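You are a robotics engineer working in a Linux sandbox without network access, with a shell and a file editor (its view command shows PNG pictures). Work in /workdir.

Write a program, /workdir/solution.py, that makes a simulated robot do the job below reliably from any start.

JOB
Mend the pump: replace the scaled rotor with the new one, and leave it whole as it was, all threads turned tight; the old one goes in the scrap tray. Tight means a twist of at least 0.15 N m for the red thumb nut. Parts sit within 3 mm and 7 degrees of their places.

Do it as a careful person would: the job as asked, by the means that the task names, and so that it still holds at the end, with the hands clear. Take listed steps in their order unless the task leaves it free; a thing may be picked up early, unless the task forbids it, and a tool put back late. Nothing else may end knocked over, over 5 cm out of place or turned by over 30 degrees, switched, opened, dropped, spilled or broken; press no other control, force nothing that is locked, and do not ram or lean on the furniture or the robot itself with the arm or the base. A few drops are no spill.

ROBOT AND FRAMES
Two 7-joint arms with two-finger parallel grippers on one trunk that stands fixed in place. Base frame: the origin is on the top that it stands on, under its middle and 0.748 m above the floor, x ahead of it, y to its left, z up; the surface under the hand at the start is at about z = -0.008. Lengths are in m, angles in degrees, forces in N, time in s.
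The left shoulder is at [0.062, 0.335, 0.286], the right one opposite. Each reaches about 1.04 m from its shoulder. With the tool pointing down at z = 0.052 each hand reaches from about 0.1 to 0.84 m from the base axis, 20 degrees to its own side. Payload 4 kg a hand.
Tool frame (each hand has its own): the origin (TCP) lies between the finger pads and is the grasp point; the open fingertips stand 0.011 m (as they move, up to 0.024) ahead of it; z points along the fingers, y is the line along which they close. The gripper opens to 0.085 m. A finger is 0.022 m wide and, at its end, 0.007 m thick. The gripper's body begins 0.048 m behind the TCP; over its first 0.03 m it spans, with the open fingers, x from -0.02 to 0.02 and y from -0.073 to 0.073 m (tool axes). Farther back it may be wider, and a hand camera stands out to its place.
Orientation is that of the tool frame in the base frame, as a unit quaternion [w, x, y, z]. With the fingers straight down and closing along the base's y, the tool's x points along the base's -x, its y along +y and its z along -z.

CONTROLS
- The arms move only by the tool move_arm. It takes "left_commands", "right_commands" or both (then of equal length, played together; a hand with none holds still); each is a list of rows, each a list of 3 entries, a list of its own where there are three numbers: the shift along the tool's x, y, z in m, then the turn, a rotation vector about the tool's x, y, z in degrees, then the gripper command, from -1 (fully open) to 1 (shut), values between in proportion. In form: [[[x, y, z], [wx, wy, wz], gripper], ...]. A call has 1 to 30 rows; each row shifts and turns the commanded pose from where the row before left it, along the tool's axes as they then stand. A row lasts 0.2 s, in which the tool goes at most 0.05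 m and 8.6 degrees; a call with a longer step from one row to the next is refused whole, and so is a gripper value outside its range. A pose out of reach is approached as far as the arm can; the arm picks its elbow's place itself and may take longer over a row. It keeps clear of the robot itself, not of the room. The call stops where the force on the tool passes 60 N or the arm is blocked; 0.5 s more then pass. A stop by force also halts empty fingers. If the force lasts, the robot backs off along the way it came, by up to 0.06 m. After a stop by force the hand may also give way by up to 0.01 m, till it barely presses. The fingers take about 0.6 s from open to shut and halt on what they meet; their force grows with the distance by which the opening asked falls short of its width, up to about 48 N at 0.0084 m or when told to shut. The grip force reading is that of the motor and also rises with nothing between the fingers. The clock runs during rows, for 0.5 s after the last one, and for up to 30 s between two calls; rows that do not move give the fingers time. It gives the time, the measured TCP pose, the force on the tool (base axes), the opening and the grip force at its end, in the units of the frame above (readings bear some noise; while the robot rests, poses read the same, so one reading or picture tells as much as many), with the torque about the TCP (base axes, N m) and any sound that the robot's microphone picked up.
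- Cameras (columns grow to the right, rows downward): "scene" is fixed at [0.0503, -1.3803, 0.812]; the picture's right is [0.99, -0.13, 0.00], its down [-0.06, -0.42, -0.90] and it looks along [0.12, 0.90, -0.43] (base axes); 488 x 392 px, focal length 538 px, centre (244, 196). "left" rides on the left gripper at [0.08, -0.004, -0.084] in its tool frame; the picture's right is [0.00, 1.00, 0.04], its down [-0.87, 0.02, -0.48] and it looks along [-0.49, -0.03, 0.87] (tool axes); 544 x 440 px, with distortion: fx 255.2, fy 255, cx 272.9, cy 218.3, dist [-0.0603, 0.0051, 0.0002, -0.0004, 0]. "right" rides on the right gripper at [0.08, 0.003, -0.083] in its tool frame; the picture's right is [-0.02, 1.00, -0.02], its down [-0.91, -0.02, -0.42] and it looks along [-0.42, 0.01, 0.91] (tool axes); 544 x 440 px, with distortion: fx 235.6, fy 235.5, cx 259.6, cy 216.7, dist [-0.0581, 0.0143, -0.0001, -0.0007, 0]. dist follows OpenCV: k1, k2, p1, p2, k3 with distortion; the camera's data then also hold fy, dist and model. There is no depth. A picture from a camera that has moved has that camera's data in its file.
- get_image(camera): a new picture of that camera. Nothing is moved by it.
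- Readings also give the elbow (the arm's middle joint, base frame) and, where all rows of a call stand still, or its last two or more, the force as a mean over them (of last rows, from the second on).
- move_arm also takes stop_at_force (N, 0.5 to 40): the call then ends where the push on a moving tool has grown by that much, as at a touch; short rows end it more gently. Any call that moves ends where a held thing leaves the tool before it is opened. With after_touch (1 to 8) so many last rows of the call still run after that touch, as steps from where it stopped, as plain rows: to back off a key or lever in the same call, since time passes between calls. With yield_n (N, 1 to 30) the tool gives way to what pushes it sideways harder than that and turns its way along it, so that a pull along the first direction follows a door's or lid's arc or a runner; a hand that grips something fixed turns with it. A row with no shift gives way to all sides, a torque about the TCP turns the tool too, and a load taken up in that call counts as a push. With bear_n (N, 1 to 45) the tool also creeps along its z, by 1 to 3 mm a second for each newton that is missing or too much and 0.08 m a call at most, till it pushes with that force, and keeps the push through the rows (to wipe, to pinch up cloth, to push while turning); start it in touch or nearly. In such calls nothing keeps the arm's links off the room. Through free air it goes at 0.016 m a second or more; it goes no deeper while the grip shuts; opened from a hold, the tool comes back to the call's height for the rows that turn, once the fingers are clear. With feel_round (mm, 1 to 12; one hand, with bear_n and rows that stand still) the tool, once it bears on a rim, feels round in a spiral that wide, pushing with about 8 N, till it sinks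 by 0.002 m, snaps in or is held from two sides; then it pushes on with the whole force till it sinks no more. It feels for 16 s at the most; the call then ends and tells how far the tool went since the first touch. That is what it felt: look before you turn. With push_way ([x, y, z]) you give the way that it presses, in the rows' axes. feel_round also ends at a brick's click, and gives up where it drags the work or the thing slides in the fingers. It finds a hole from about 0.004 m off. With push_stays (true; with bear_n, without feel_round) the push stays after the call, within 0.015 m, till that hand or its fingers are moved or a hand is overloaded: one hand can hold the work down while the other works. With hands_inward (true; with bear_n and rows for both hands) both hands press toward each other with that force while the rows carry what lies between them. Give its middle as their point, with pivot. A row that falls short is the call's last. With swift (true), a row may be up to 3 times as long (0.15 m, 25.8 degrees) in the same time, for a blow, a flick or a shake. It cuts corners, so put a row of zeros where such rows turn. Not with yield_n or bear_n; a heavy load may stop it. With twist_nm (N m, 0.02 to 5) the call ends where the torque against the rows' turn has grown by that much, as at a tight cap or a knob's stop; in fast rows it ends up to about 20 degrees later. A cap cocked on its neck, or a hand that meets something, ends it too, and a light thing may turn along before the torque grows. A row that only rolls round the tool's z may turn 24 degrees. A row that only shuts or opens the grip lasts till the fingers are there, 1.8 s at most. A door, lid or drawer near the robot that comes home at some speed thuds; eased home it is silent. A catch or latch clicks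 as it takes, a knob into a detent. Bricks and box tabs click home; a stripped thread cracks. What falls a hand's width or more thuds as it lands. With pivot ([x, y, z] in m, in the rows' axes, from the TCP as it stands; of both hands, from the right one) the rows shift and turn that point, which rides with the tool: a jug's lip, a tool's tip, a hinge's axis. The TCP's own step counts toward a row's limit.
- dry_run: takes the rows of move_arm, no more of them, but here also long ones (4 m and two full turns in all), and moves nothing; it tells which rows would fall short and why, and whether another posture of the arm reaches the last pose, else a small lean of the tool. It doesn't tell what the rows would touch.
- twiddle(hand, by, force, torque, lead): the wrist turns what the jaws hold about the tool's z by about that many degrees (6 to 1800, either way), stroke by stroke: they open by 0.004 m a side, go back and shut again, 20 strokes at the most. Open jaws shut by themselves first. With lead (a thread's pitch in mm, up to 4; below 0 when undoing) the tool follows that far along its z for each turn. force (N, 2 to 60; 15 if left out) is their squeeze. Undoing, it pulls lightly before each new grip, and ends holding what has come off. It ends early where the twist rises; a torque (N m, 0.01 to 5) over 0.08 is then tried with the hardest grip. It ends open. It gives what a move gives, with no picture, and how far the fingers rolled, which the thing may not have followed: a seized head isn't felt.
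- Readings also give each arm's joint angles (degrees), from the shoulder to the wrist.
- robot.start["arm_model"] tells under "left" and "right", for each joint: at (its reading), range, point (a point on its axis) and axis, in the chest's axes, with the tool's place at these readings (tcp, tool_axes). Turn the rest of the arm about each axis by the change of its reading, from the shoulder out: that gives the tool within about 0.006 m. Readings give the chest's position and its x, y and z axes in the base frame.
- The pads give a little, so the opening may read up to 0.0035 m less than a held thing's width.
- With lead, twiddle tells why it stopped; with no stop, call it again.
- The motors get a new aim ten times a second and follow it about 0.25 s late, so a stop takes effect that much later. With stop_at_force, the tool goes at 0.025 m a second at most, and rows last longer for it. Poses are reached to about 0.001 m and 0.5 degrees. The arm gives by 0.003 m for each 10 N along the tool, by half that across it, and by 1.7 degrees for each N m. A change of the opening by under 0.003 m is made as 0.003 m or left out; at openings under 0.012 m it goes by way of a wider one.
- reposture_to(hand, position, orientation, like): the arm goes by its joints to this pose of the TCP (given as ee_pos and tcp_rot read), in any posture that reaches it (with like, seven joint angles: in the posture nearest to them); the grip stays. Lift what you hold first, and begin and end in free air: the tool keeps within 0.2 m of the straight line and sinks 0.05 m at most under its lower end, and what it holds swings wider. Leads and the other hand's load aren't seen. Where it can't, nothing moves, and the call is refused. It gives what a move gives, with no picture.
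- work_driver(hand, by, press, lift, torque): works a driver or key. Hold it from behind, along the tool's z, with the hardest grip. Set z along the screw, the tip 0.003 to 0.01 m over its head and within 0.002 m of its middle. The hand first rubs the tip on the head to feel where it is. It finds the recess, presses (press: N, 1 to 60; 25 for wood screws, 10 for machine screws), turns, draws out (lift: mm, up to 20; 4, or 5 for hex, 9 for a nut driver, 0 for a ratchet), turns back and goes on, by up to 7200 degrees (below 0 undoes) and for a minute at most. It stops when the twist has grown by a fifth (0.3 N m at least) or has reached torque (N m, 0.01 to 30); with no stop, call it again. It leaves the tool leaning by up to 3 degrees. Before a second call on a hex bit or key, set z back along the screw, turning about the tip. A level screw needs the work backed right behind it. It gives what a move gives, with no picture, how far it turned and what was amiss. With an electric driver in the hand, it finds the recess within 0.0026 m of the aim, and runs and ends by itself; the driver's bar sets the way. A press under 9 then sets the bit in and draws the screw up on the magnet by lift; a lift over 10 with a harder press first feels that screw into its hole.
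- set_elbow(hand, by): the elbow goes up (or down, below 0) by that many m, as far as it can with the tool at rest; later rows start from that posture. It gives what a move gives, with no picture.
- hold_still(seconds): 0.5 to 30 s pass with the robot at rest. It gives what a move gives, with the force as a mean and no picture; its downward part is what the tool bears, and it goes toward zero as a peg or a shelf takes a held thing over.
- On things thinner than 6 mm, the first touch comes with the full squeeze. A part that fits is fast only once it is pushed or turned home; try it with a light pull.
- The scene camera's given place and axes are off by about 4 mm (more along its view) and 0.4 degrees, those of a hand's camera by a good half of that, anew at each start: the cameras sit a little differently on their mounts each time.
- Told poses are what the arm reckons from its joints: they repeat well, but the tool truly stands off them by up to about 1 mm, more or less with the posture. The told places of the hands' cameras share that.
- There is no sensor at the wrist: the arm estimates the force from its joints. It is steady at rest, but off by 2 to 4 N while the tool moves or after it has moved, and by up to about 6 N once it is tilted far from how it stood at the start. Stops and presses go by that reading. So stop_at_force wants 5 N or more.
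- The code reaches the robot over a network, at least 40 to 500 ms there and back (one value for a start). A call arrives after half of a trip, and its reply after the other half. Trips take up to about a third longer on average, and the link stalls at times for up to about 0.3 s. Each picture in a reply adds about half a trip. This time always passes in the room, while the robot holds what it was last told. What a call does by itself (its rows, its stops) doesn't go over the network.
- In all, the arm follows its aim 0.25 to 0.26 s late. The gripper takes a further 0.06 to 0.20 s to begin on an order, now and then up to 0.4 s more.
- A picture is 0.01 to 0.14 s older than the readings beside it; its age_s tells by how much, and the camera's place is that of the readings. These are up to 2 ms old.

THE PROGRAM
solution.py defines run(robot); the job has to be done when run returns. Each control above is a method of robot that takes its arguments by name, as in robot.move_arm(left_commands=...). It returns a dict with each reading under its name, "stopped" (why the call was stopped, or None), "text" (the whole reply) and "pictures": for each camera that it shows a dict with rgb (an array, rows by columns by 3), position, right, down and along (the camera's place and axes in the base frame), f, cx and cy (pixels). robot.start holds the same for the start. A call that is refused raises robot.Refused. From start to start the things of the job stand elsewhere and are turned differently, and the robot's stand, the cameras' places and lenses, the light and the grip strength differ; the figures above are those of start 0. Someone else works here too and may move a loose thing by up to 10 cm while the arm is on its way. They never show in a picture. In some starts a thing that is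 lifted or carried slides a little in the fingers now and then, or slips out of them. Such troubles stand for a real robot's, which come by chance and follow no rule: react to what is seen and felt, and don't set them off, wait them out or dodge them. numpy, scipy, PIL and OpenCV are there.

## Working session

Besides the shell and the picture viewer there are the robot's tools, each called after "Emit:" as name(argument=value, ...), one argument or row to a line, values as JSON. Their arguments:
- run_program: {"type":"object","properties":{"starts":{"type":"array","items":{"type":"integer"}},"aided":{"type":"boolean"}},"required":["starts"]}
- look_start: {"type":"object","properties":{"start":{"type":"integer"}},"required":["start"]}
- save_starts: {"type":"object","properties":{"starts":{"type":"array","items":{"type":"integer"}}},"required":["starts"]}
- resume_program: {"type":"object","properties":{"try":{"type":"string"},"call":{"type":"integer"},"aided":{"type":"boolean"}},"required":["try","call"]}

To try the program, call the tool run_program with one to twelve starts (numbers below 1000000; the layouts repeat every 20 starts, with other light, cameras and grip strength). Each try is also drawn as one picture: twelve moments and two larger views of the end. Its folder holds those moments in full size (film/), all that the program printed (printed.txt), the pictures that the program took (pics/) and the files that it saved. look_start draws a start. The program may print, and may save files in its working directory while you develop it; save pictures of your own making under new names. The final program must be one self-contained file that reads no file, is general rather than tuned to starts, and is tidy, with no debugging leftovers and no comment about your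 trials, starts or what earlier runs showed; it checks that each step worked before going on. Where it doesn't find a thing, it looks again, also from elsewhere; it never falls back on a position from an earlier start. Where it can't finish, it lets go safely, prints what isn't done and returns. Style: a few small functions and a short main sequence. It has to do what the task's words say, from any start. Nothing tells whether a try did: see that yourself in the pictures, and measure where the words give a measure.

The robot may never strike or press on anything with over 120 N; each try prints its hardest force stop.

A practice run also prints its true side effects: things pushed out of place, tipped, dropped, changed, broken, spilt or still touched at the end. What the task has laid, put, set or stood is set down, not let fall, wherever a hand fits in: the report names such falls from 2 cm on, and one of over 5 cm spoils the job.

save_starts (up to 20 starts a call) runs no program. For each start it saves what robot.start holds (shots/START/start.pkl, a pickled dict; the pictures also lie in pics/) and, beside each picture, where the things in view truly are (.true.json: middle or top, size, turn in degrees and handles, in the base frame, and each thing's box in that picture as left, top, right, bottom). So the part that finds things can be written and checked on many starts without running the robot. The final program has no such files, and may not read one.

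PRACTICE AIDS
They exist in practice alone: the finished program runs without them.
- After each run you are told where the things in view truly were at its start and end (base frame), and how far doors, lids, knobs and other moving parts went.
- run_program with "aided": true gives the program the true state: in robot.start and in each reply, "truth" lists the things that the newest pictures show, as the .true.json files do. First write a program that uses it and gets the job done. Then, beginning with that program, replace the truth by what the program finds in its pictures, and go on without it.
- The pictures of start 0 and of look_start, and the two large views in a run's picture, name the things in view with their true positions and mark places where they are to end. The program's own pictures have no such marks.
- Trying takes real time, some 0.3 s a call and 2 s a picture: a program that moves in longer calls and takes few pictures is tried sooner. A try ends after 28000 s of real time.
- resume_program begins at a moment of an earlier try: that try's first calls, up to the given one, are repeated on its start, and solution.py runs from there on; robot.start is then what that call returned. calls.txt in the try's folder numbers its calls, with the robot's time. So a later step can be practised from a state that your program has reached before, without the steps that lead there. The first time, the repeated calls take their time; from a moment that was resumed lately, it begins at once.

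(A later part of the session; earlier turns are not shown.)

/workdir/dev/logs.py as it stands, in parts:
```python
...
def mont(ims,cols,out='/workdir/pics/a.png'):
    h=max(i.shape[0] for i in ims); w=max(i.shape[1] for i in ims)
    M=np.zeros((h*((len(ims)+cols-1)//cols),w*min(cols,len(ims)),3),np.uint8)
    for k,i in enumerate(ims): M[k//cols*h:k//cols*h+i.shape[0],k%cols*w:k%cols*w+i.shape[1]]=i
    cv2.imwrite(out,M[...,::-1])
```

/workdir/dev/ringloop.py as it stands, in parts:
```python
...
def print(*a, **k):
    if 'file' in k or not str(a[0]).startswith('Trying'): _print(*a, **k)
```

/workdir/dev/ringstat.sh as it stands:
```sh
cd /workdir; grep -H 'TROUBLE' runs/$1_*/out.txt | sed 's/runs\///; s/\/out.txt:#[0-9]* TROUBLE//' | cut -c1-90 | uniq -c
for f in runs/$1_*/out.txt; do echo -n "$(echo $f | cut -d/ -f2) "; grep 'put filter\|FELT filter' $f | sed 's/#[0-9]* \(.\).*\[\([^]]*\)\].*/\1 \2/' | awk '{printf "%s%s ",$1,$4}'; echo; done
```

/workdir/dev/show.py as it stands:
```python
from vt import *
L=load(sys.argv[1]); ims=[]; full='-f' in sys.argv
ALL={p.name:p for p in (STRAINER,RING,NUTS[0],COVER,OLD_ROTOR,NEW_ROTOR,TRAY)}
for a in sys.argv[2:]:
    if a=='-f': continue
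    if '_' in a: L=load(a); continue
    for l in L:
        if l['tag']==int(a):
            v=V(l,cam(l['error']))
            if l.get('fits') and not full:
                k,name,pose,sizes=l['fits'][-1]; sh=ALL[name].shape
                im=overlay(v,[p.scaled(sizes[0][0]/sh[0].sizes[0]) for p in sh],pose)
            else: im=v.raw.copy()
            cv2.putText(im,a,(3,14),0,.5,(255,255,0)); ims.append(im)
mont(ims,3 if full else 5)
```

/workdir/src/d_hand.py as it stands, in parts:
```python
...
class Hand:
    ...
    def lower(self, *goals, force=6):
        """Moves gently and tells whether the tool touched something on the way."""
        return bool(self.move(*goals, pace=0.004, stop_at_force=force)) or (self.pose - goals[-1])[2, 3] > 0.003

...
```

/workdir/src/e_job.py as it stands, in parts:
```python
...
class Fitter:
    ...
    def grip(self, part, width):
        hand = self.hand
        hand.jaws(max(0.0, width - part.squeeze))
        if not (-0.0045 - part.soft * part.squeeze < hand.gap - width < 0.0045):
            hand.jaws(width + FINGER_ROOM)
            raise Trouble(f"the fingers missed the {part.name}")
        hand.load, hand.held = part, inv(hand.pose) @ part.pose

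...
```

Emit:
run_program(
  starts=[62,16,84,65,3,11,9,18],
  aided=true,
)

```text
start 62: the program ran to its end; ended at 432 s after 303 calls; force stops 0; side effects: none; picture: runs/030_start62/film.png
truly, at the start (base frame, m): new rotor middle [0.277, 0.37, 0.019], turned 5.0 degrees; pump strainer middle [0.329, 0.065, 0.063], turned -93.0 degrees; scrap tray top [0.326, -0.281, -0.002], turned -96.0 degrees; pump leaflet middle [0.571, -0.055, 0.119], turned -104.0 degrees; rotor stand middle [0.286, 0.289, 0.005], turned -160.0 degrees; scrap tray middle [0.326, -0.281, 0.006], turned -96.0 degrees; black stand middle [0.481, -0.412, 0.005], turned -152.0 degrees
truly, at the end (base frame, m): new rotor middle [0.277, 0.37, 0.019], turned 5.0 degrees; pump cover middle [0.329, 0.065, 0.062], turned -93.0 degrees; pump strainer middle [0.239, 0.155, 0.014], turned -93.0 degrees; scrap tray top [0.326, -0.281, -0.002], turned -96.0 degrees

start 16: the program ran to its end; ended at 474 s after 293 calls; force stops 0; side effects: none; picture: runs/030_start16/film.png
truly, at the start (base frame, m): new rotor middle [0.351, -0.1, 0.027], turned -142.0 degrees; pump cover middle [0.487, 0.028, 0.073], turned 4.0 degrees; pump strainer middle [0.487, 0.028, 0.074], turned 4.0 degrees; scrap tray top [0.653, 0.025, 0.003], turned 31.0 degrees; pump leaflet middle [0.559, 0.347, 0.122], turned 16.0 degrees; rotor stand middle [0.331, 0.045, 0.01], turned -31.0 degrees
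truly, at the end (base frame, m): new rotor middle [0.351, -0.1, 0.027], turned -142.0 degrees; pump cover middle [0.486, 0.027, 0.073], turned 4.0 degrees; filter ring middle [0.486, 0.027, 0.077], turned -4.0 degrees; red thumb nut middle [0.447, 0.025, 0.076], turned -147.0 degrees; red thumb nut middle [0.526, 0.031, 0.076], turned -7.0 degrees; pump strainer middle [0.517, -0.107, 0.021], turned 4.0 degrees; scrap tray top [0.653, 0.025, 0.003], turned 31.0 degrees

start 84: the program ran to its end; ended at 415 s after 303 calls; force stops 0; side effects: none; picture: runs/030_start84/film.png
truly, at the start (base frame, m): new rotor middle [0.149, 0.258, 0.018], turned 117.0 degrees; pump strainer middle [0.305, 0.108, 0.06], turned -86.0 degrees; scrap tray top [0.294, -0.214, -0.002], turned -129.0 degrees; scrap tray middle [0.294, -0.214, 0.006], turned -129.0 degrees; pump leaflet middle [0.634, -0.027, 0.12], turned -70.0 degrees; rotor stand middle [0.197, 0.311, 0.004], turned -139.0 degrees
truly, at the end (base frame, m): new rotor middle [0.149, 0.258, 0.018], turned 117.0 degrees; pump cover middle [0.305, 0.108, 0.059], turned -86.0 degrees; filter ring middle [0.305, 0.108, 0.063], turned 38.0 degrees; red thumb nut middle [0.307, 0.073, 0.061], turned -86.0 degrees; pump strainer middle [0.38, -0.027, 0.013], turned -131.0 degrees; scrap tray top [0.294, -0.214, -0.002], turned -129.0 degrees

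start 65: the program ran to its end; ended at 484 s after 291 calls; force stops 0; side effects: none; picture: runs/030_start65/film.png
truly, at the start (base frame, m): new rotor middle [0.174, 0.18, 0.026], turned 92.0 degrees; pump strainer middle [0.25, 0.065, 0.074], turned -90.0 degrees; scrap tray top [0.118, -0.16, 0.002], turned -97.0 degrees; pump leaflet middle [0.483, -0.007, 0.14], turned -87.0 degrees
truly, at the end (base frame, m): new rotor middle [0.174, 0.18, 0.026], turned 92.0 degrees; pump cover middle [0.249, 0.065, 0.073], turned -90.0 degrees; filter ring middle [0.25, 0.065, 0.077], turned 31.0 degrees; red thumb nut middle [0.25, 0.105, 0.076], turned -13.0 degrees; red thumb nut middle [0.25, 0.026, 0.077], turned -136.0 degrees; pump strainer middle [0.28, 0.245, 0.02], turned -90.0 degrees; scrap tray top [0.118, -0.16, 0.002], turned -97.0 degrees

start 3: the program ran to its end; ended at 431 s after 264 calls; force stops 0; side effects: none; picture: runs/030_start3/film.png
truly, at the start (base frame, m): new rotor middle [0.243, 0.091, 0.019], turned -77.0 degrees; pump cover middle [0.552, -0.001, 0.063], turned 7.0 degrees; filter ring middle [0.552, -0.001, 0.067], turned 7.0 degrees; pump strainer middle [0.552, -0.001, 0.064], turned 7.0 degrees; scrap tray top [0.711, -0.015, -0.003], turned 24.0 degrees; pump leaflet middle [0.625, 0.261, 0.13], turned 17.0 degrees; rotor stand middle [0.347, -0.082, 0.004], turned -39.0 degrees
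truly, at the end (base frame, m): new rotor middle [0.243, 0.091, 0.019], turned -77.0 degrees; pump cover middle [0.552, -0.001, 0.063], turned 7.0 degrees; filter ring middle [0.553, -0.001, 0.067], turned 28.0 degrees; red thumb nut middle [0.515, -0.005, 0.065], turned 158.0 degrees; red thumb nut middle [0.59, 0.004, 0.066], turned 50.0 degrees; pump strainer middle [0.552, -0.136, 0.013], turned 7.0 degrees; scrap tray top [0.711, -0.015, -0.003], turned 24.0 degrees

start 11: the program ran to its end; ended at 405 s after 270 calls; force stops 0; side effects: none; picture: runs/030_start11/film.png
truly, at the start (base frame, m): 
truly, at the end (base frame, m): new rotor middle [0.111, 0.149, 0.019], turned 12.0 degrees; pump cover middle [0.204, 0.035, 0.06], turned -89.0 degrees; filter ring middle [0.205, 0.035, 0.063], turned -98.0 degrees; red thumb nut middle [0.203, 0.07, 0.062], turned -89.0 degrees; red thumb nut middle [0.205, 0.001, 0.062], turned -89.0 degrees; pump strainer middle [0.309, 0.155, 0.014], turned -89.0 degrees; scrap tray top [0.197, -0.183, -0.001], turned -77.0 degrees

start 9: the program ran to its end; ended at 422 s after 292 calls; force stops 0; side effects: none; picture: runs/030_start9/film.png
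truly, at the start (base frame, m): new rotor middle [0.329, 0.073, 0.022], turned 34.0 degrees; pump strainer middle [0.243, 0.189, 0.069], turned -85.0 degrees; scrap tray top [0.302, -0.119, -0.001], turned -114.0 degrees; pump leaflet middle [0.593, 0.079, 0.12], turned -64.0 degrees; scrap tray middle [0.302, -0.119, 0.007], turned -114.0 degrees; black stand middle [0.524, -0.144, 0.007], turned 177.0 degrees; rotor stand middle [0.16, 0.43, 0.007], turned -159.0 degrees
truly, at the end (base frame, m): new rotor middle [0.329, 0.073, 0.022], turned 34.0 degrees; pump cover middle [0.243, 0.189, 0.068], turned -85.0 degrees; filter ring middle [0.243, 0.189, 0.072], turned 19.0 degrees; red thumb nut middle [0.247, 0.15, 0.07], turned -85.0 degrees; pump strainer middle [0.423, -0.02, 0.017], turned -40.0 degrees; scrap tray top [0.302, -0.119, -0.001], turned -114.0 degrees

start 18: the program ran to its end; ended at 416 s after 264 calls; force stops 0; side effects: none; picture: runs/030_start18/film.png
truly, at the start (base frame, m): new rotor middle [0.223, 0.055, 0.021], turned 148.0 degrees; pump cover middle [0.343, -0.013, 0.067], turned 6.0 degrees; pump strainer middle [0.343, -0.013, 0.068], turned 6.0 degrees; scrap tray top [0.606, -0.049, -0.002], turned 38.0 degrees; pump leaflet middle [0.406, 0.284, 0.119], turned 19.0 degrees; scrap tray middle [0.606, -0.049, 0.007], turned 38.0 degrees
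truly, at the end (base frame, m): new rotor middle [0.223, 0.055, 0.021], turned 148.0 degrees; pump cover middle [0.343, -0.013, 0.067], turned 6.0 degrees; filter ring middle [0.342, -0.013, 0.071], turned -1.0 degrees; red thumb nut middle [0.382, -0.009, 0.069], turned 6.0 degrees; pump strainer middle [0.358, -0.149, 0.016], turned 6.0 degrees; scrap tray top [0.606, -0.049, -0.002], turned 38.0 degrees
```

```bash
cd /workdir; bash dev/ringstat.sh 030; grep -h 'hold filter' runs/030_*/out.txt | awk '{print $5}' | sort -n | head -12 | tr '\n' ' '
```

```text
      1 030_start16 the strainer slipped out of the fingers 
      1 030_start62 the filter ring did not come along 
      1 030_start65 the filter ring is not where it was 
      1 030_start84 the filter ring is not in the fingers as it was 
      1 030_start9 the filter ring is not where it was 
030_start11 p0.4 p10.5 p0.2 p-3.4 p0.2 p8. p0.6 p-3.6 p0.4 p7.5 
030_start16 p-0.6 p9.8 p0.4 p8.3 p0.3 p4. p0.5 p10.5 p0. p9.6 
030_start18 p0.2 p10.5 p-0. p11.9 p-0.4 p9.7 p-0.1 p10.4 p0. p11. 
030_start3 p0.2 p10.4 p0.4 p10.5 p0.4 p10.6 p0.4 p10.5 p-2.2 p9.6 
030_start62 p0.1 p9.6 p0.2 p10.5 p0.4 p-3.7 p0.5 p-3.6 p0.6 p8.1 
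030_start65 p0.8 p12.3 p0.8 p12.4 p0.6 p10.6 p0.9 p11.4 p0.9 p12.3 
030_start84 p-0.4 p10. p-0.3 p9.7 p-0.5 p8.8 p-0.6 p10.3 p-1.8 p10.2 
030_start9 p-0.1 p9.8 p-0.1 p-4.2 p-0.1 p11.1 p0.1 p6.3 p-0.2 p11.1 
-0.01 0.0 0.19 0.21 0.22 0.26 0.27 0.28 0.28 0.28 0.29 0.29 
```

```bash
cd /workdir && S='s/ q \[[^]]*\]//; s/array//g; s/stop_at_force/saf/; s/stopped in row//; s/(right hand)//; s/ lag \[[^]]*\]//; s/  */ /g'; for s in 62 84; do echo; n=$(grep -n 'TROUBLE' runs/030_start$s/out.txt | head -1 | cut -d: -f1); sed -n "$((n-9)),$((n))p" runs/030_start$s/out.txt | sed "$S" | cut -c1-150; done; grep 'sees filter' runs/030_start62/out.txt | tail -1;  cd dev; python show.py 030_start62 $(grep -B2 'TROUBLE' ../runs/030_start62/out.txt | grep hold | sed 's/#\([0-9]*\).*/\1/') $(grep 'hold filter' ../runs/030_start62/out.txt | sort -k5 -n | head -4 | sed 's/#\([0-9]*\).*/\1/')
```

```text
 .175 274.8 5 [ 0.2532 -0.0408 0.0498] f [0.7 0.6 2.7] tz 0.13 gap 0.0591
#176 sees filter ring 0.77 [0.3 0.2 0. ] ERR [-0.2 -0.2 0.1] yaw 5 tilt 0
 .177 277.4 9 saf=8 [ 0.2538 -0.0416 0.0227] f [-0.7 -0.1 1.8] tz 0.14 gap 0.0591
 .178 278.9 1 [ 0.2535 -0.0415 0.0222] f [ 0.5 -0.2 1.7] tz -0.01 gap 0.0351
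#179 hold filter ring 0.35 [-0.1 0.8 0. ] 0.0 ERR [ 0.1 -0.9 0.1] yaw -7 tilt 0
 .180 279.6 5 [ 0.2536 -0.0417 0.0256] f [-0.8 -1.4 1.1] tz -0.09 gap 0.036 !! 1 : the held thing left the tool; the commanded pose is now the measure
 .181 281.5 4 [ 0.2539 -0.0419 0.0347] f [-0.8 -1.1 1.3] tz -0.18 gap 0.0348
#182 hold filter ring 0.64 [ 0.3 -0.6 11.9] 0.2 ERR [ 0.4 -0.6 0.6] yaw -7 tilt 0
 .183 282.9 1 [ 0.2539 -0.0419 0.0346] f [-0.7 -0.9 0.7] tz -0.18 gap 0.0588
#183 TROUBLE the filter ring did not come along 

 .227 298.8 1 [0.3054 0.1084 0.0826] f [-0.5 -1.4 1.2] tz 0.02 gap 0.0389
#228 hold filter ring 0.55 [0.2 0.4 0. ] 0.0 ERR [0.4 0.3 0. ] yaw 7 tilt 0
 .229 300.8 6 [0.3051 0.1078 0.0977] f [-0.4 -0.8 -1.3] tz -0.17 gap 0.0389
#230 hold filter ring 0.6 [-0. 0.1 0.3] 0.1 ERR [ 0.1 0.6 -0.2] yaw 7 tilt 0
 .231 302.4 4 [0.3055 0.1078 0.1234] f [ 0.2 -2. 0.7] tz -0.08 gap 0.0389
 .232 303.9 6 [ 0.2594 -0.0119 0.1235] f [-0.9 -1.9 1.9] tz -0.06 gap 0.0331 !! heard: thud 6 : the held thing left the tool; the commanded pose is no
 .233 305.1 3 [ 0.2603 -0.0123 0.1234] f [ 0.3 -1. -0.1] tz -0.01 gap 0.0331
 .234 307.1 7 [ 0.2606 -0.0127 0.0406] f [-0.2 -1. -0.3] tz -0.03 gap 0.0331
#235 hold filter ring 0.0 [ 0. -0. -0.] 0.2 ERR [ -5.3 -18. 17.8] yaw 2 tilt 0
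#235 TROUBLE the filter ring is not in the fingers as it was 
#299 sees filter ring 0.76 [0. 0. 0.] ERR [-0.3 -0.2  0.6] yaw 7 tilt 0
```

View /workdir/pics/a.png

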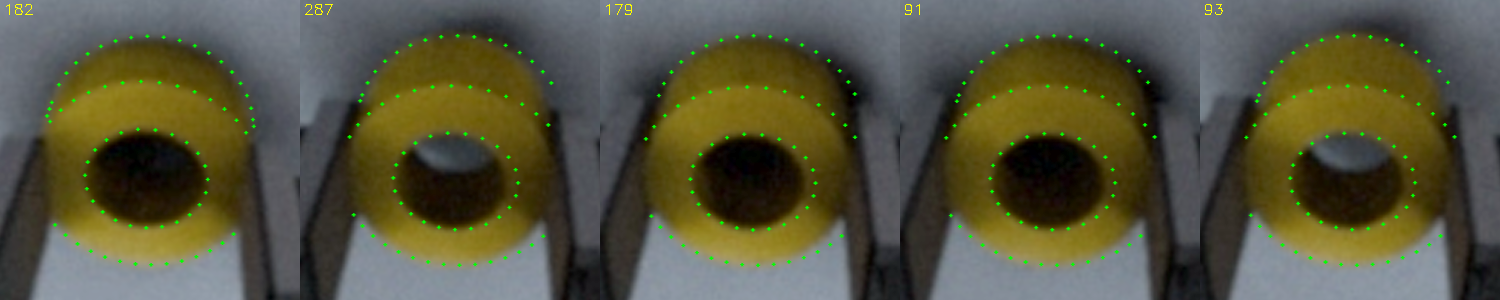

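```bash
cd /workdir && sed -i 's/        if not (-0.0045 - part.soft \* part.squeeze < hand.gap - width < 0.0045):/        if not -0.0045 - part.soft * part.squeeze < hand.gap - width < 0.0045:/' src/e_job.py && python dev/build.py final && awk 'length>120' solution.py; grep -n 'note(\|truth\|pickle\|open(' solution.py; python -m pyflakes solution.py 2>&1 | head; rm -rf dev/src_031; cp -r src dev/src_031; cp solution.py dev/final_031.py
```

```text
1301 lines
python3.13: No module named pyflakes
```

Emit:
run_program(
  starts=[100,101,102,103,104,105,106,107,108,109,110,111],
)

```text
start 100: the program ran to its end; ended at 1325 s after 826 calls; force stops 0; side effects: none; picture: runs/031_start100/film.png
truly, at the start (base frame, m): new rotor middle [0.306, 0.306, 0.018], turned -29.0 degrees; pump strainer middle [0.224, 0.139, 0.064], turned -93.0 degrees; scrap tray top [0.301, -0.157, -0.004], turned -106.0 degrees; rotor stand middle [0.233, 0.368, 0.003], turned -37.0 degrees; scrap tray middle [0.301, -0.157, 0.004], turned -106.0 degrees; pump leaflet middle [0.559, 0.195, 0.117], turned -73.0 degrees
truly, at the end (base frame, m): new rotor middle [0.223, 0.138, 0.035], turned 25.0 degrees; pump strainer middle [0.224, 0.139, 0.064], turned -93.0 degrees; scaled rotor middle [0.299, -0.154, 0.022], turned -137.0 degrees; scrap tray top [0.301, -0.157, -0.004], turned -106.0 degrees
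Trying again, as the thumb nut slipped out of the fingers.
Thumb nut tight at 0.44 N m.
Thumb nut tight at 0.34 N m.

start 101: the program ran to its end; ended at 1395 s after 875 calls; force stops 0; side effects: none; picture: runs/031_start101/film.png
truly, at the start (base frame, m): new rotor middle [0.418, -0.077, 0.021], turned -25.0 degrees; pump cover middle [0.5, 0.039, 0.064], turned 5.0 degrees; pump strainer middle [0.5, 0.039, 0.065], turned 5.0 degrees; scrap tray top [0.756, -0.063, 0.0], turned 43.0 degrees; pump leaflet middle [0.539, 0.401, 0.126], turned -8.0 degrees; rotor stand middle [0.265, 0.002, 0.007], turned -141.0 degrees; scrap tray middle [0.756, -0.063, 0.008], turned 43.0 degrees
truly, at the end (base frame, m): new rotor middle [0.5, 0.039, 0.038], turned -54.0 degrees; pump cover middle [0.501, 0.039, 0.064], turned 5.0 degrees; pump strainer middle [0.5, 0.039, 0.065], turned 5.0 degrees; scaled rotor middle [0.756, -0.065, 0.015], turned 89.0 degrees; scrap tray top [0.756, -0.063, 0.0], turned 43.0 degrees
Trying again, as the scaled rotor slipped out of the fingers.
Thumb nut tight at 0.32 N m.
Trying again, as the thumb nut is not where it was.
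Thumb nut tight at 0.37 N m.

start 102: the program ran to its end; ended at 1476 s after 835 calls; force stops 0; side effects: none; picture: runs/031_start102/film.png
truly, at the start (base frame, m): new rotor middle [0.277, 0.37, 0.019], turned 5.0 degrees; pump strainer middle [0.329, 0.065, 0.063], turned -93.0 degrees; scrap tray top [0.326, -0.281, -0.002], turned -96.0 degrees; pump leaflet middle [0.571, -0.055, 0.119], turned -104.0 degrees; scrap tray middle [0.326, -0.281, 0.006], turned -96.0 degrees; rotor stand middle [0.286, 0.289, 0.005], turned -160.0 degrees; black stand middle [0.481, -0.412, 0.005], turned -152.0 degrees
truly, at the end (base frame, m): new rotor middle [0.329, 0.064, 0.036], turned 82.0 degrees; pump strainer middle [0.329, 0.065, 0.063], turned -93.0 degrees; scaled rotor middle [0.328, -0.282, 0.023], turned -140.0 degrees; scrap tray top [0.326, -0.281, -0.002], turned -96.0 degrees
Thumb nut tight at 0.39 N m.
Thumb nut tight at 0.34 N m.

start 103: the program ran to its end; ended at 1500 s after 788 calls; force stops 0; side effects: none; picture: runs/031_start103/film.png
truly, at the start (base frame, m): new rotor middle [0.243, 0.091, 0.019], turned -77.0 degrees; pump cover middle [0.552, -0.001, 0.063], turned 7.0 degrees; pump strainer middle [0.552, -0.001, 0.064], turned 7.0 degrees; scrap tray top [0.711, -0.015, -0.003], turned 24.0 degrees; pump leaflet middle [0.625, 0.261, 0.13], turned 17.0 degrees; rotor stand middle [0.347, -0.082, 0.004], turned -39.0 degrees
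truly, at the end (base frame, m): new rotor middle [0.552, -0.001, 0.036], turned 67.0 degrees; pump cover middle [0.553, 0.0, 0.063], turned 7.0 degrees; pump strainer middle [0.552, -0.001, 0.064], turned 7.0 degrees; scaled rotor middle [0.716, -0.019, 0.012], turned -98.0 degrees; scrap tray top [0.711, -0.015, -0.003], turned 24.0 degrees
Trying again, as the scaled rotor slipped out of the fingers.
Trying again, as the new rotor slipped out of the fingers.
Thumb nut tight at 0.43 N m.
Thumb nut tight at 0.32 N m.

start 104: the program ran to its end; ended at 1162 s after 724 calls; force stops 0; side effects: none; picture: runs/031_start104/film.png
truly, at the start (base frame, m): 
truly, at the end (base frame, m): pump strainer middle [0.305, 0.108, 0.06], turned -86.0 degrees; scaled rotor middle [0.29, -0.211, 0.022], turned -114.0 degrees; scrap tray top [0.294, -0.214, -0.002], turned -129.0 degrees
Thumb nut tight at 0.34 N m.
Thumb nut tight at 0.38 N m.
Trying again, as the strainer did not come to rest in its place.

start 105: the program ran to its end; ended at 1268 s after 773 calls; force stops 0; side effects: none; picture: runs/031_start105/film.png
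truly, at the start (base frame, m): new rotor middle [0.174, 0.18, 0.026], turned 92.0 degrees; pump strainer middle [0.25, 0.065, 0.074], turned -90.0 degrees; scrap tray top [0.118, -0.16, 0.002], turned -97.0 degrees; pump leaflet middle [0.483, -0.007, 0.14], turned -87.0 degrees; scrap tray middle [0.118, -0.16, 0.011], turned -97.0 degrees
truly, at the end (base frame, m): pump strainer middle [0.25, 0.065, 0.074], turned -90.0 degrees; scaled rotor middle [0.117, -0.159, 0.03], turned 170.0 degrees; scrap tray top [0.118, -0.16, 0.002], turned -97.0 degrees
Thumb nut tight at 0.48 N m.
Thumb nut tight at 0.44 N m.

start 106: the program ran to its end; ended at 1174 s after 754 calls; force stops 0; side effects: none; picture: runs/031_start106/film.png
truly, at the start (base frame, m): new rotor middle [0.186, 0.145, 0.018], turned -2.0 degrees; pump strainer middle [0.268, 0.146, 0.062], turned -92.0 degrees; scrap tray top [0.192, -0.119, -0.003], turned -86.0 degrees; pump leaflet middle [0.498, 0.196, 0.121], turned -80.0 degrees; rotor stand middle [0.256, 0.371, 0.003], turned 160.0 degrees; scrap tray middle [0.192, -0.119, 0.005], turned -86.0 degrees; black stand middle [0.411, -0.275, 0.003], turned 118.0 degrees
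truly, at the end (base frame, m): pump strainer middle [0.268, 0.146, 0.062], turned -92.0 degrees; scaled rotor middle [0.192, -0.118, 0.022], turned -101.0 degrees; scrap tray top [0.192, -0.119, -0.003], turned -86.0 degrees
Thumb nut tight at 0.31 N m.
Thumb nut tight at 0.27 N m.

start 107: the program ran to its end; ended at 1550 s after 804 calls; force stops 0; side effects: none; picture: runs/031_start107/film.png
truly, at the start (base frame, m): new rotor middle [0.2, 0.254, 0.025], turned -171.0 degrees; pump strainer middle [0.304, 0.086, 0.073], turned -95.0 degrees; scrap tray top [0.21, -0.265, 0.002], turned -119.0 degrees; pump leaflet middle [0.554, 0.085, 0.13], turned -80.0 degrees; rotor stand middle [0.31, 0.259, 0.009], turned -172.0 degrees; scrap tray middle [0.21, -0.265, 0.01], turned -119.0 degrees
truly, at the end (base frame, m): new rotor middle [0.304, 0.087, 0.043], turned -95.0 degrees; pump strainer middle [0.304, 0.086, 0.073], turned -95.0 degrees; scaled rotor middle [0.21, -0.265, 0.029], turned -89.0 degrees; scrap tray top [0.21, -0.265, 0.002], turned -119.0 degrees
Thumb nut tight at 0.48 N m.
Thumb nut tight at 0.48 N m.

start 108: the program ran to its end; ended at 1518 s after 914 calls; force stops 0; side effects: none; picture: runs/031_start108/film.png
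truly, at the start (base frame, m): new rotor middle [0.18, 0.152, 0.015], turned -9.0 degrees; pump strainer middle [0.276, 0.112, 0.058], turned -85.0 degrees; scrap tray top [0.207, -0.235, -0.006], turned -116.0 degrees; pump leaflet middle [0.671, 0.104, 0.118], turned -80.0 degrees; black stand middle [0.529, -0.239, 0.0], turned 145.0 degrees; rotor stand middle [0.198, 0.329, 0.0], turned 164.0 degrees
truly, at the end (base frame, m): pump strainer middle [0.276, 0.112, 0.058], turned -85.0 degrees; scaled rotor middle [0.208, -0.234, 0.019], turned 168.0 degrees; scrap tray top [0.207, -0.235, -0.006], turned -116.0 degrees
Thumb nut tight at 0.25 N m.
Thumb nut tight at 0.45 N m.
Trying again, as the filter ring is not where it was.

start 109: the program ran to its end; ended at 1216 s after 730 calls; force stops 0; side effects: none; picture: runs/031_start109/film.png
truly, at the start (base frame, m): new rotor middle [0.329, 0.073, 0.022], turned 34.0 degrees; pump strainer middle [0.243, 0.189, 0.069], turned -85.0 degrees; scrap tray top [0.302, -0.119, -0.001], turned -114.0 degrees; pump leaflet middle [0.593, 0.079, 0.12], turned -64.0 degrees; scrap tray middle [0.302, -0.119, 0.007], turned -114.0 degrees; black stand middle [0.524, -0.144, 0.007], turned 177.0 degrees; rotor stand middle [0.16, 0.43, 0.007], turned -159.0 degrees
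truly, at the end (base frame, m): new rotor middle [0.244, 0.189, 0.04], turned 96.0 degrees; pump strainer middle [0.243, 0.189, 0.069], turned -85.0 degrees; scaled rotor middle [0.301, -0.12, 0.026], turned -114.0 degrees; scrap tray top [0.302, -0.119, -0.001], turned -114.0 degrees
Thumb nut tight at 0.59 N m.
Thumb nut tight at 0.44 N m.

start 110: the program ran to its end; ended at 1282 s after 746 calls; force stops 0; side effects: none; picture: runs/031_start110/film.png
truly, at the start (base frame, m): new rotor middle [0.268, 0.187, 0.024], turned 68.0 degrees; pump strainer middle [0.239, 0.047, 0.065], turned -87.0 degrees; scrap tray top [0.368, -0.209, 0.004], turned -70.0 degrees; pump leaflet middle [0.558, -0.093, 0.131], turned -92.0 degrees; scrap tray middle [0.368, -0.209, 0.012], turned -70.0 degrees; rotor stand middle [0.164, 0.265, 0.01], turned -143.0 degrees; black stand middle [0.429, -0.366, 0.01], turned 172.0 degrees
truly, at the end (base frame, m): new rotor middle [0.24, 0.047, 0.04], turned 153.0 degrees; pump strainer middle [0.239, 0.047, 0.065], turned -87.0 degrees; scaled rotor middle [0.366, -0.208, 0.027], turned -120.0 degrees; scrap tray top [0.368, -0.209, 0.004], turned -70.0 degrees
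Thumb nut tight at 0.35 N m.
Thumb nut tight at 0.33 N m.

start 111: the program ran to its end; ended at 1339 s after 782 calls; force stops 0; side effects: none; picture: runs/031_start111/film.png
truly, at the start (base frame, m): 
truly, at the end (base frame, m): pump strainer middle [0.204, 0.035, 0.061], turned -89.0 degrees; scaled rotor middle [0.197, -0.181, 0.023], turned -150.0 degrees; scrap tray top [0.197, -0.183, -0.001], turned -77.0 degrees
Thumb nut tight at 0.42 N m.
Thumb nut tight at 0.34 N m.
```

```bash
cd /workdir; ls runs/031_start104 runs/031_start104/film; ls runs/031_start104/pics | wc -l; ls runs/031_start104/pics | grep png | tail -22 | tr '\n' ' '; tail -62 runs/031_start104/calls.txt | cut -c1-170 | head -30
```

```text
runs/031_start104:
calls.txt
film
film.png
pics
printed.txt
solution.py

runs/031_start104/film:
00_0s.png
01_46s.png
02_100s.png
03_144s.png
04_202s.png
05_279s.png
06_386s.png
07_535s.png
08_733s.png
09_862s.png
10_1008s.png
11_1162s.png
192
695_right.png 698_right.png 700_right.png 703_right.png 705_right.png 709_right.png 714_right.png 717_right.png 721_right.png 723_right.png 726_right.png 731_right.png 737_right.png 740_right.png 745_right.png 750_right.png 752_right.png 754_right.png 757_right.png 762_right.png 767_right.png 777_right.png 663 1061.1 s get_image
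664 1063.3 s move_arm
665 1064.5 s move_arm
666 1064.6 s get_image
667 1066.4 s move_arm
668 1066.5 s get_image
669 1069.2 s move_arm
670 1070.3 s move_arm
671 1070.4 s get_image
672 1072.1 s move_arm
673 1074.1 s move_arm
674 1076.3 s move_arm
675 1077.5 s move_arm
676 1077.6 s get_image
677 1079.4 s move_arm
678 1082.1 s move_arm
679 1099.3 s move_arm
680 1101.0 s move_arm
681 1102.7 s move_arm
682 1102.8 s get_image
683 1105.7 s move_arm
684 1107.7 s move_arm
685 1107.7 s get_image
686 1109.6 s move_arm
687 1111.0 s move_arm
688 1112.0 s move_arm
689 1113.7 s move_arm
690 1114.0 s get_image
691 1115.7 s move_arm
692 1116.7 s move_arm
```

View /workdir/runs/031_start104/film.png

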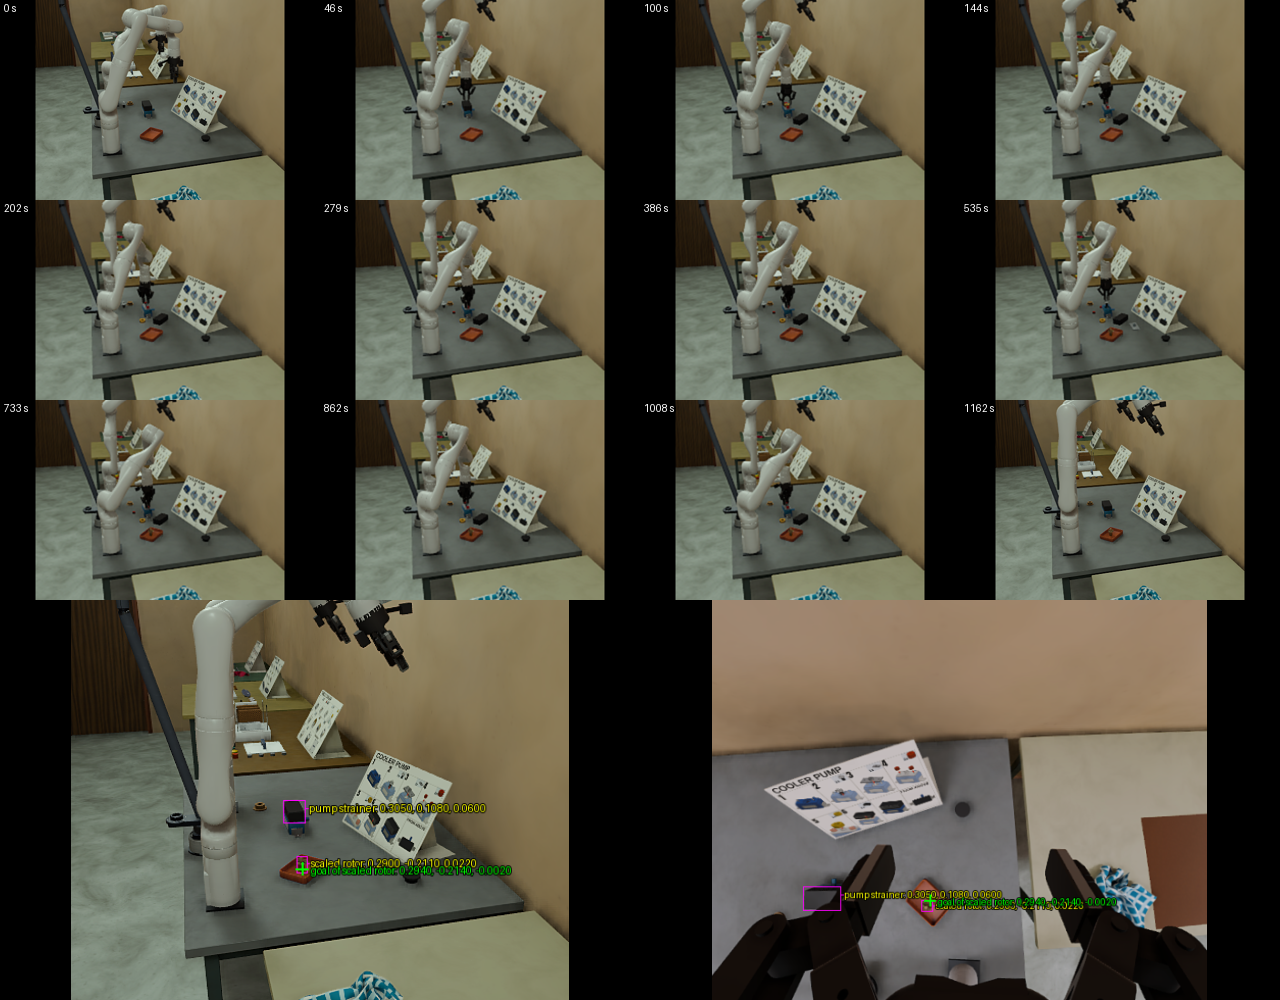

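```bash
cd /workdir && cmp solution.py dev/final_031.py && echo same && ls runs | tail -14 && ls runs/031_start100 && ls runs/031_start100/film && ls runs/031_start100/pics/*_right.png | tail -14 && tail -30 runs/031_start100/printed.txt && sed -n 1,60p dev/logs.py
```

```text
same
030_start84
030_start9
031_start100
031_start101
031_start102
031_start103
031_start104
031_start105
031_start106
031_start107
031_start108
031_start109
031_start110
031_start111
calls.txt
film
film.png
pics
printed.txt
solution.py
00_0s.png
01_46s.png
02_112s.png
03_159s.png
04_221s.png
05_309s.png
06_476s.png
07_657s.png
08_809s.png
09_947s.png
10_1168s.png
11_1325s.png
runs/031_start100/pics/835_right.png
runs/031_start100/pics/838_right.png
runs/031_start100/pics/840_right.png
runs/031_start100/pics/843_right.png
runs/031_start100/pics/845_right.png
runs/031_start100/pics/848_right.png
runs/031_start100/pics/853_right.png
runs/031_start100/pics/856_right.png
runs/031_start100/pics/859_right.png
runs/031_start100/pics/861_right.png
runs/031_start100/pics/864_right.png
runs/031_start100/pics/869_right.png
runs/031_start100/pics/874_right.png
runs/031_start100/pics/882_right.png
Trying again, as the thumb nut slipped out of the fingers.
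Thumb nut tight at 0.44 N m.
Thumb nut tight at 0.34 N m.
import pickle,cv2,numpy as np,json
def load(d):
    L=pickle.load(open(f'/workdir/runs/{d}/log.pkl','rb'))
    for l in L:
        if 'pic' in l: l['pic']['rgb']=cv2.imdecode(l['pic']['rgb'],1)
    return L
def picfile(f):
    d=json.load(open(f.replace('.png','.json'))); d['rgb']=cv2.imread(f)[...,::-1].copy(); return d
def mont(ims,cols,out='/workdir/pics/a.png'):
    h=max(i.shape[0] for i in ims); w=max(i.shape[1] for i in ims)
    M=np.zeros((h*((len(ims)+cols-1)//cols),w*min(cols,len(ims)),3),np.uint8)
    for k,i in enumerate(ims): M[k//cols*h:k//cols*h+i.shape[0],k%cols*w:k%cols*w+i.shape[1]]=i
    cv2.imwrite(out,M[...,::-1])
```

```bash
cd /workdir && grep -n "^def \|^class \|    def " solution.py | wc -l && sed -n '/^def run/,$p' solution.py
```

```text
147
def run(robot):
    hand, other = Hand(robot, "right"), Hand(robot, "left")
    fitter, to_do = None, [("the whole repair",)]
    try:
        other.park()
        fitter, things = survey(hand, other)
        to_do = steps(fitter, things)
        while to_do:
            fitter.persist(*to_do[0][1:])
            to_do.pop(0)
    except (Trouble, ValueError) as trouble:
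        print(f"Stopped, as {trouble}. Not done:", "; ".join(step[0] for step in to_do))
    if fitter:
        fitter.withdraw()
```

```bash
cd /workdir && cat > /tmp/m.py <<'E'
import sys,glob,os,cv2,json,numpy as np
sys.path.insert(0,'dev')
from logs import mont
fs=sorted(glob.glob('runs/031_start100/pics/*_right.png'),key=lambda f:int(os.path.basename(f).split('_')[0]))[-16:]
ims=[]
for f in fs:
    i=cv2.resize(cv2.imread(f)[...,::-1],(380,307)).copy()
    cv2.putText(i,os.path.basename(f),(5,20),0,.6,(255,255,0),2); ims.append(i)
mont(ims,4,'/workdir/pics/last16_100.png')
ims=[]
for s in range(100,112):
    f=sorted(glob.glob(f'runs/031_start{s}/film/11_*.png'))[0]
    i=cv2.imread(f)[...,::-1].copy(); print(i.shape)
    cv2.putText(i,str(s),(5,40),0,.8,(255,255,0),2); ims.append(i)
mont(ims,4,'/workdir/pics/ends_031.png')
E
python /tmp/m.py; for s in $(seq 100 111); do echo "== $s"; cat runs/031_start$s/printed.txt; done
```

```text
(400, 640, 3)
(400, 640, 3)
(400, 640, 3)
(400, 640, 3)
(400, 640, 3)
(400, 640, 3)
(400, 640, 3)
(400, 640, 3)
(400, 640, 3)
(400, 640, 3)
(400, 640, 3)
(400, 640, 3)
== 100
Trying again, as the thumb nut slipped out of the fingers.
Thumb nut tight at 0.44 N m.
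Thumb nut tight at 0.34 N m.
== 101
Trying again, as the scaled rotor slipped out of the fingers.
Thumb nut tight at 0.32 N m.
Trying again, as the thumb nut is not where it was.
Thumb nut tight at 0.37 N m.
== 102
Thumb nut tight at 0.39 N m.
Thumb nut tight at 0.34 N m.
== 103
Trying again, as the scaled rotor slipped out of the fingers.
Trying again, as the new rotor slipped out of the fingers.
Thumb nut tight at 0.43 N m.
Thumb nut tight at 0.32 N m.
== 104
Thumb nut tight at 0.34 N m.
Thumb nut tight at 0.38 N m.
Trying again, as the strainer did not come to rest in its place.
== 105
Thumb nut tight at 0.48 N m.
Thumb nut tight at 0.44 N m.
== 106
Thumb nut tight at 0.31 N m.
Thumb nut tight at 0.27 N m.
== 107
Thumb nut tight at 0.48 N m.
Thumb nut tight at 0.48 N m.
== 108
Thumb nut tight at 0.25 N m.
Thumb nut tight at 0.45 N m.
Trying again, as the filter ring is not where it was.
== 109
Thumb nut tight at 0.59 N m.
Thumb nut tight at 0.44 N m.
== 110
Thumb nut tight at 0.35 N m.
Thumb nut tight at 0.33 N m.
== 111
Thumb nut tight at 0.42 N m.
Thumb nut tight at 0.34 N m.
```

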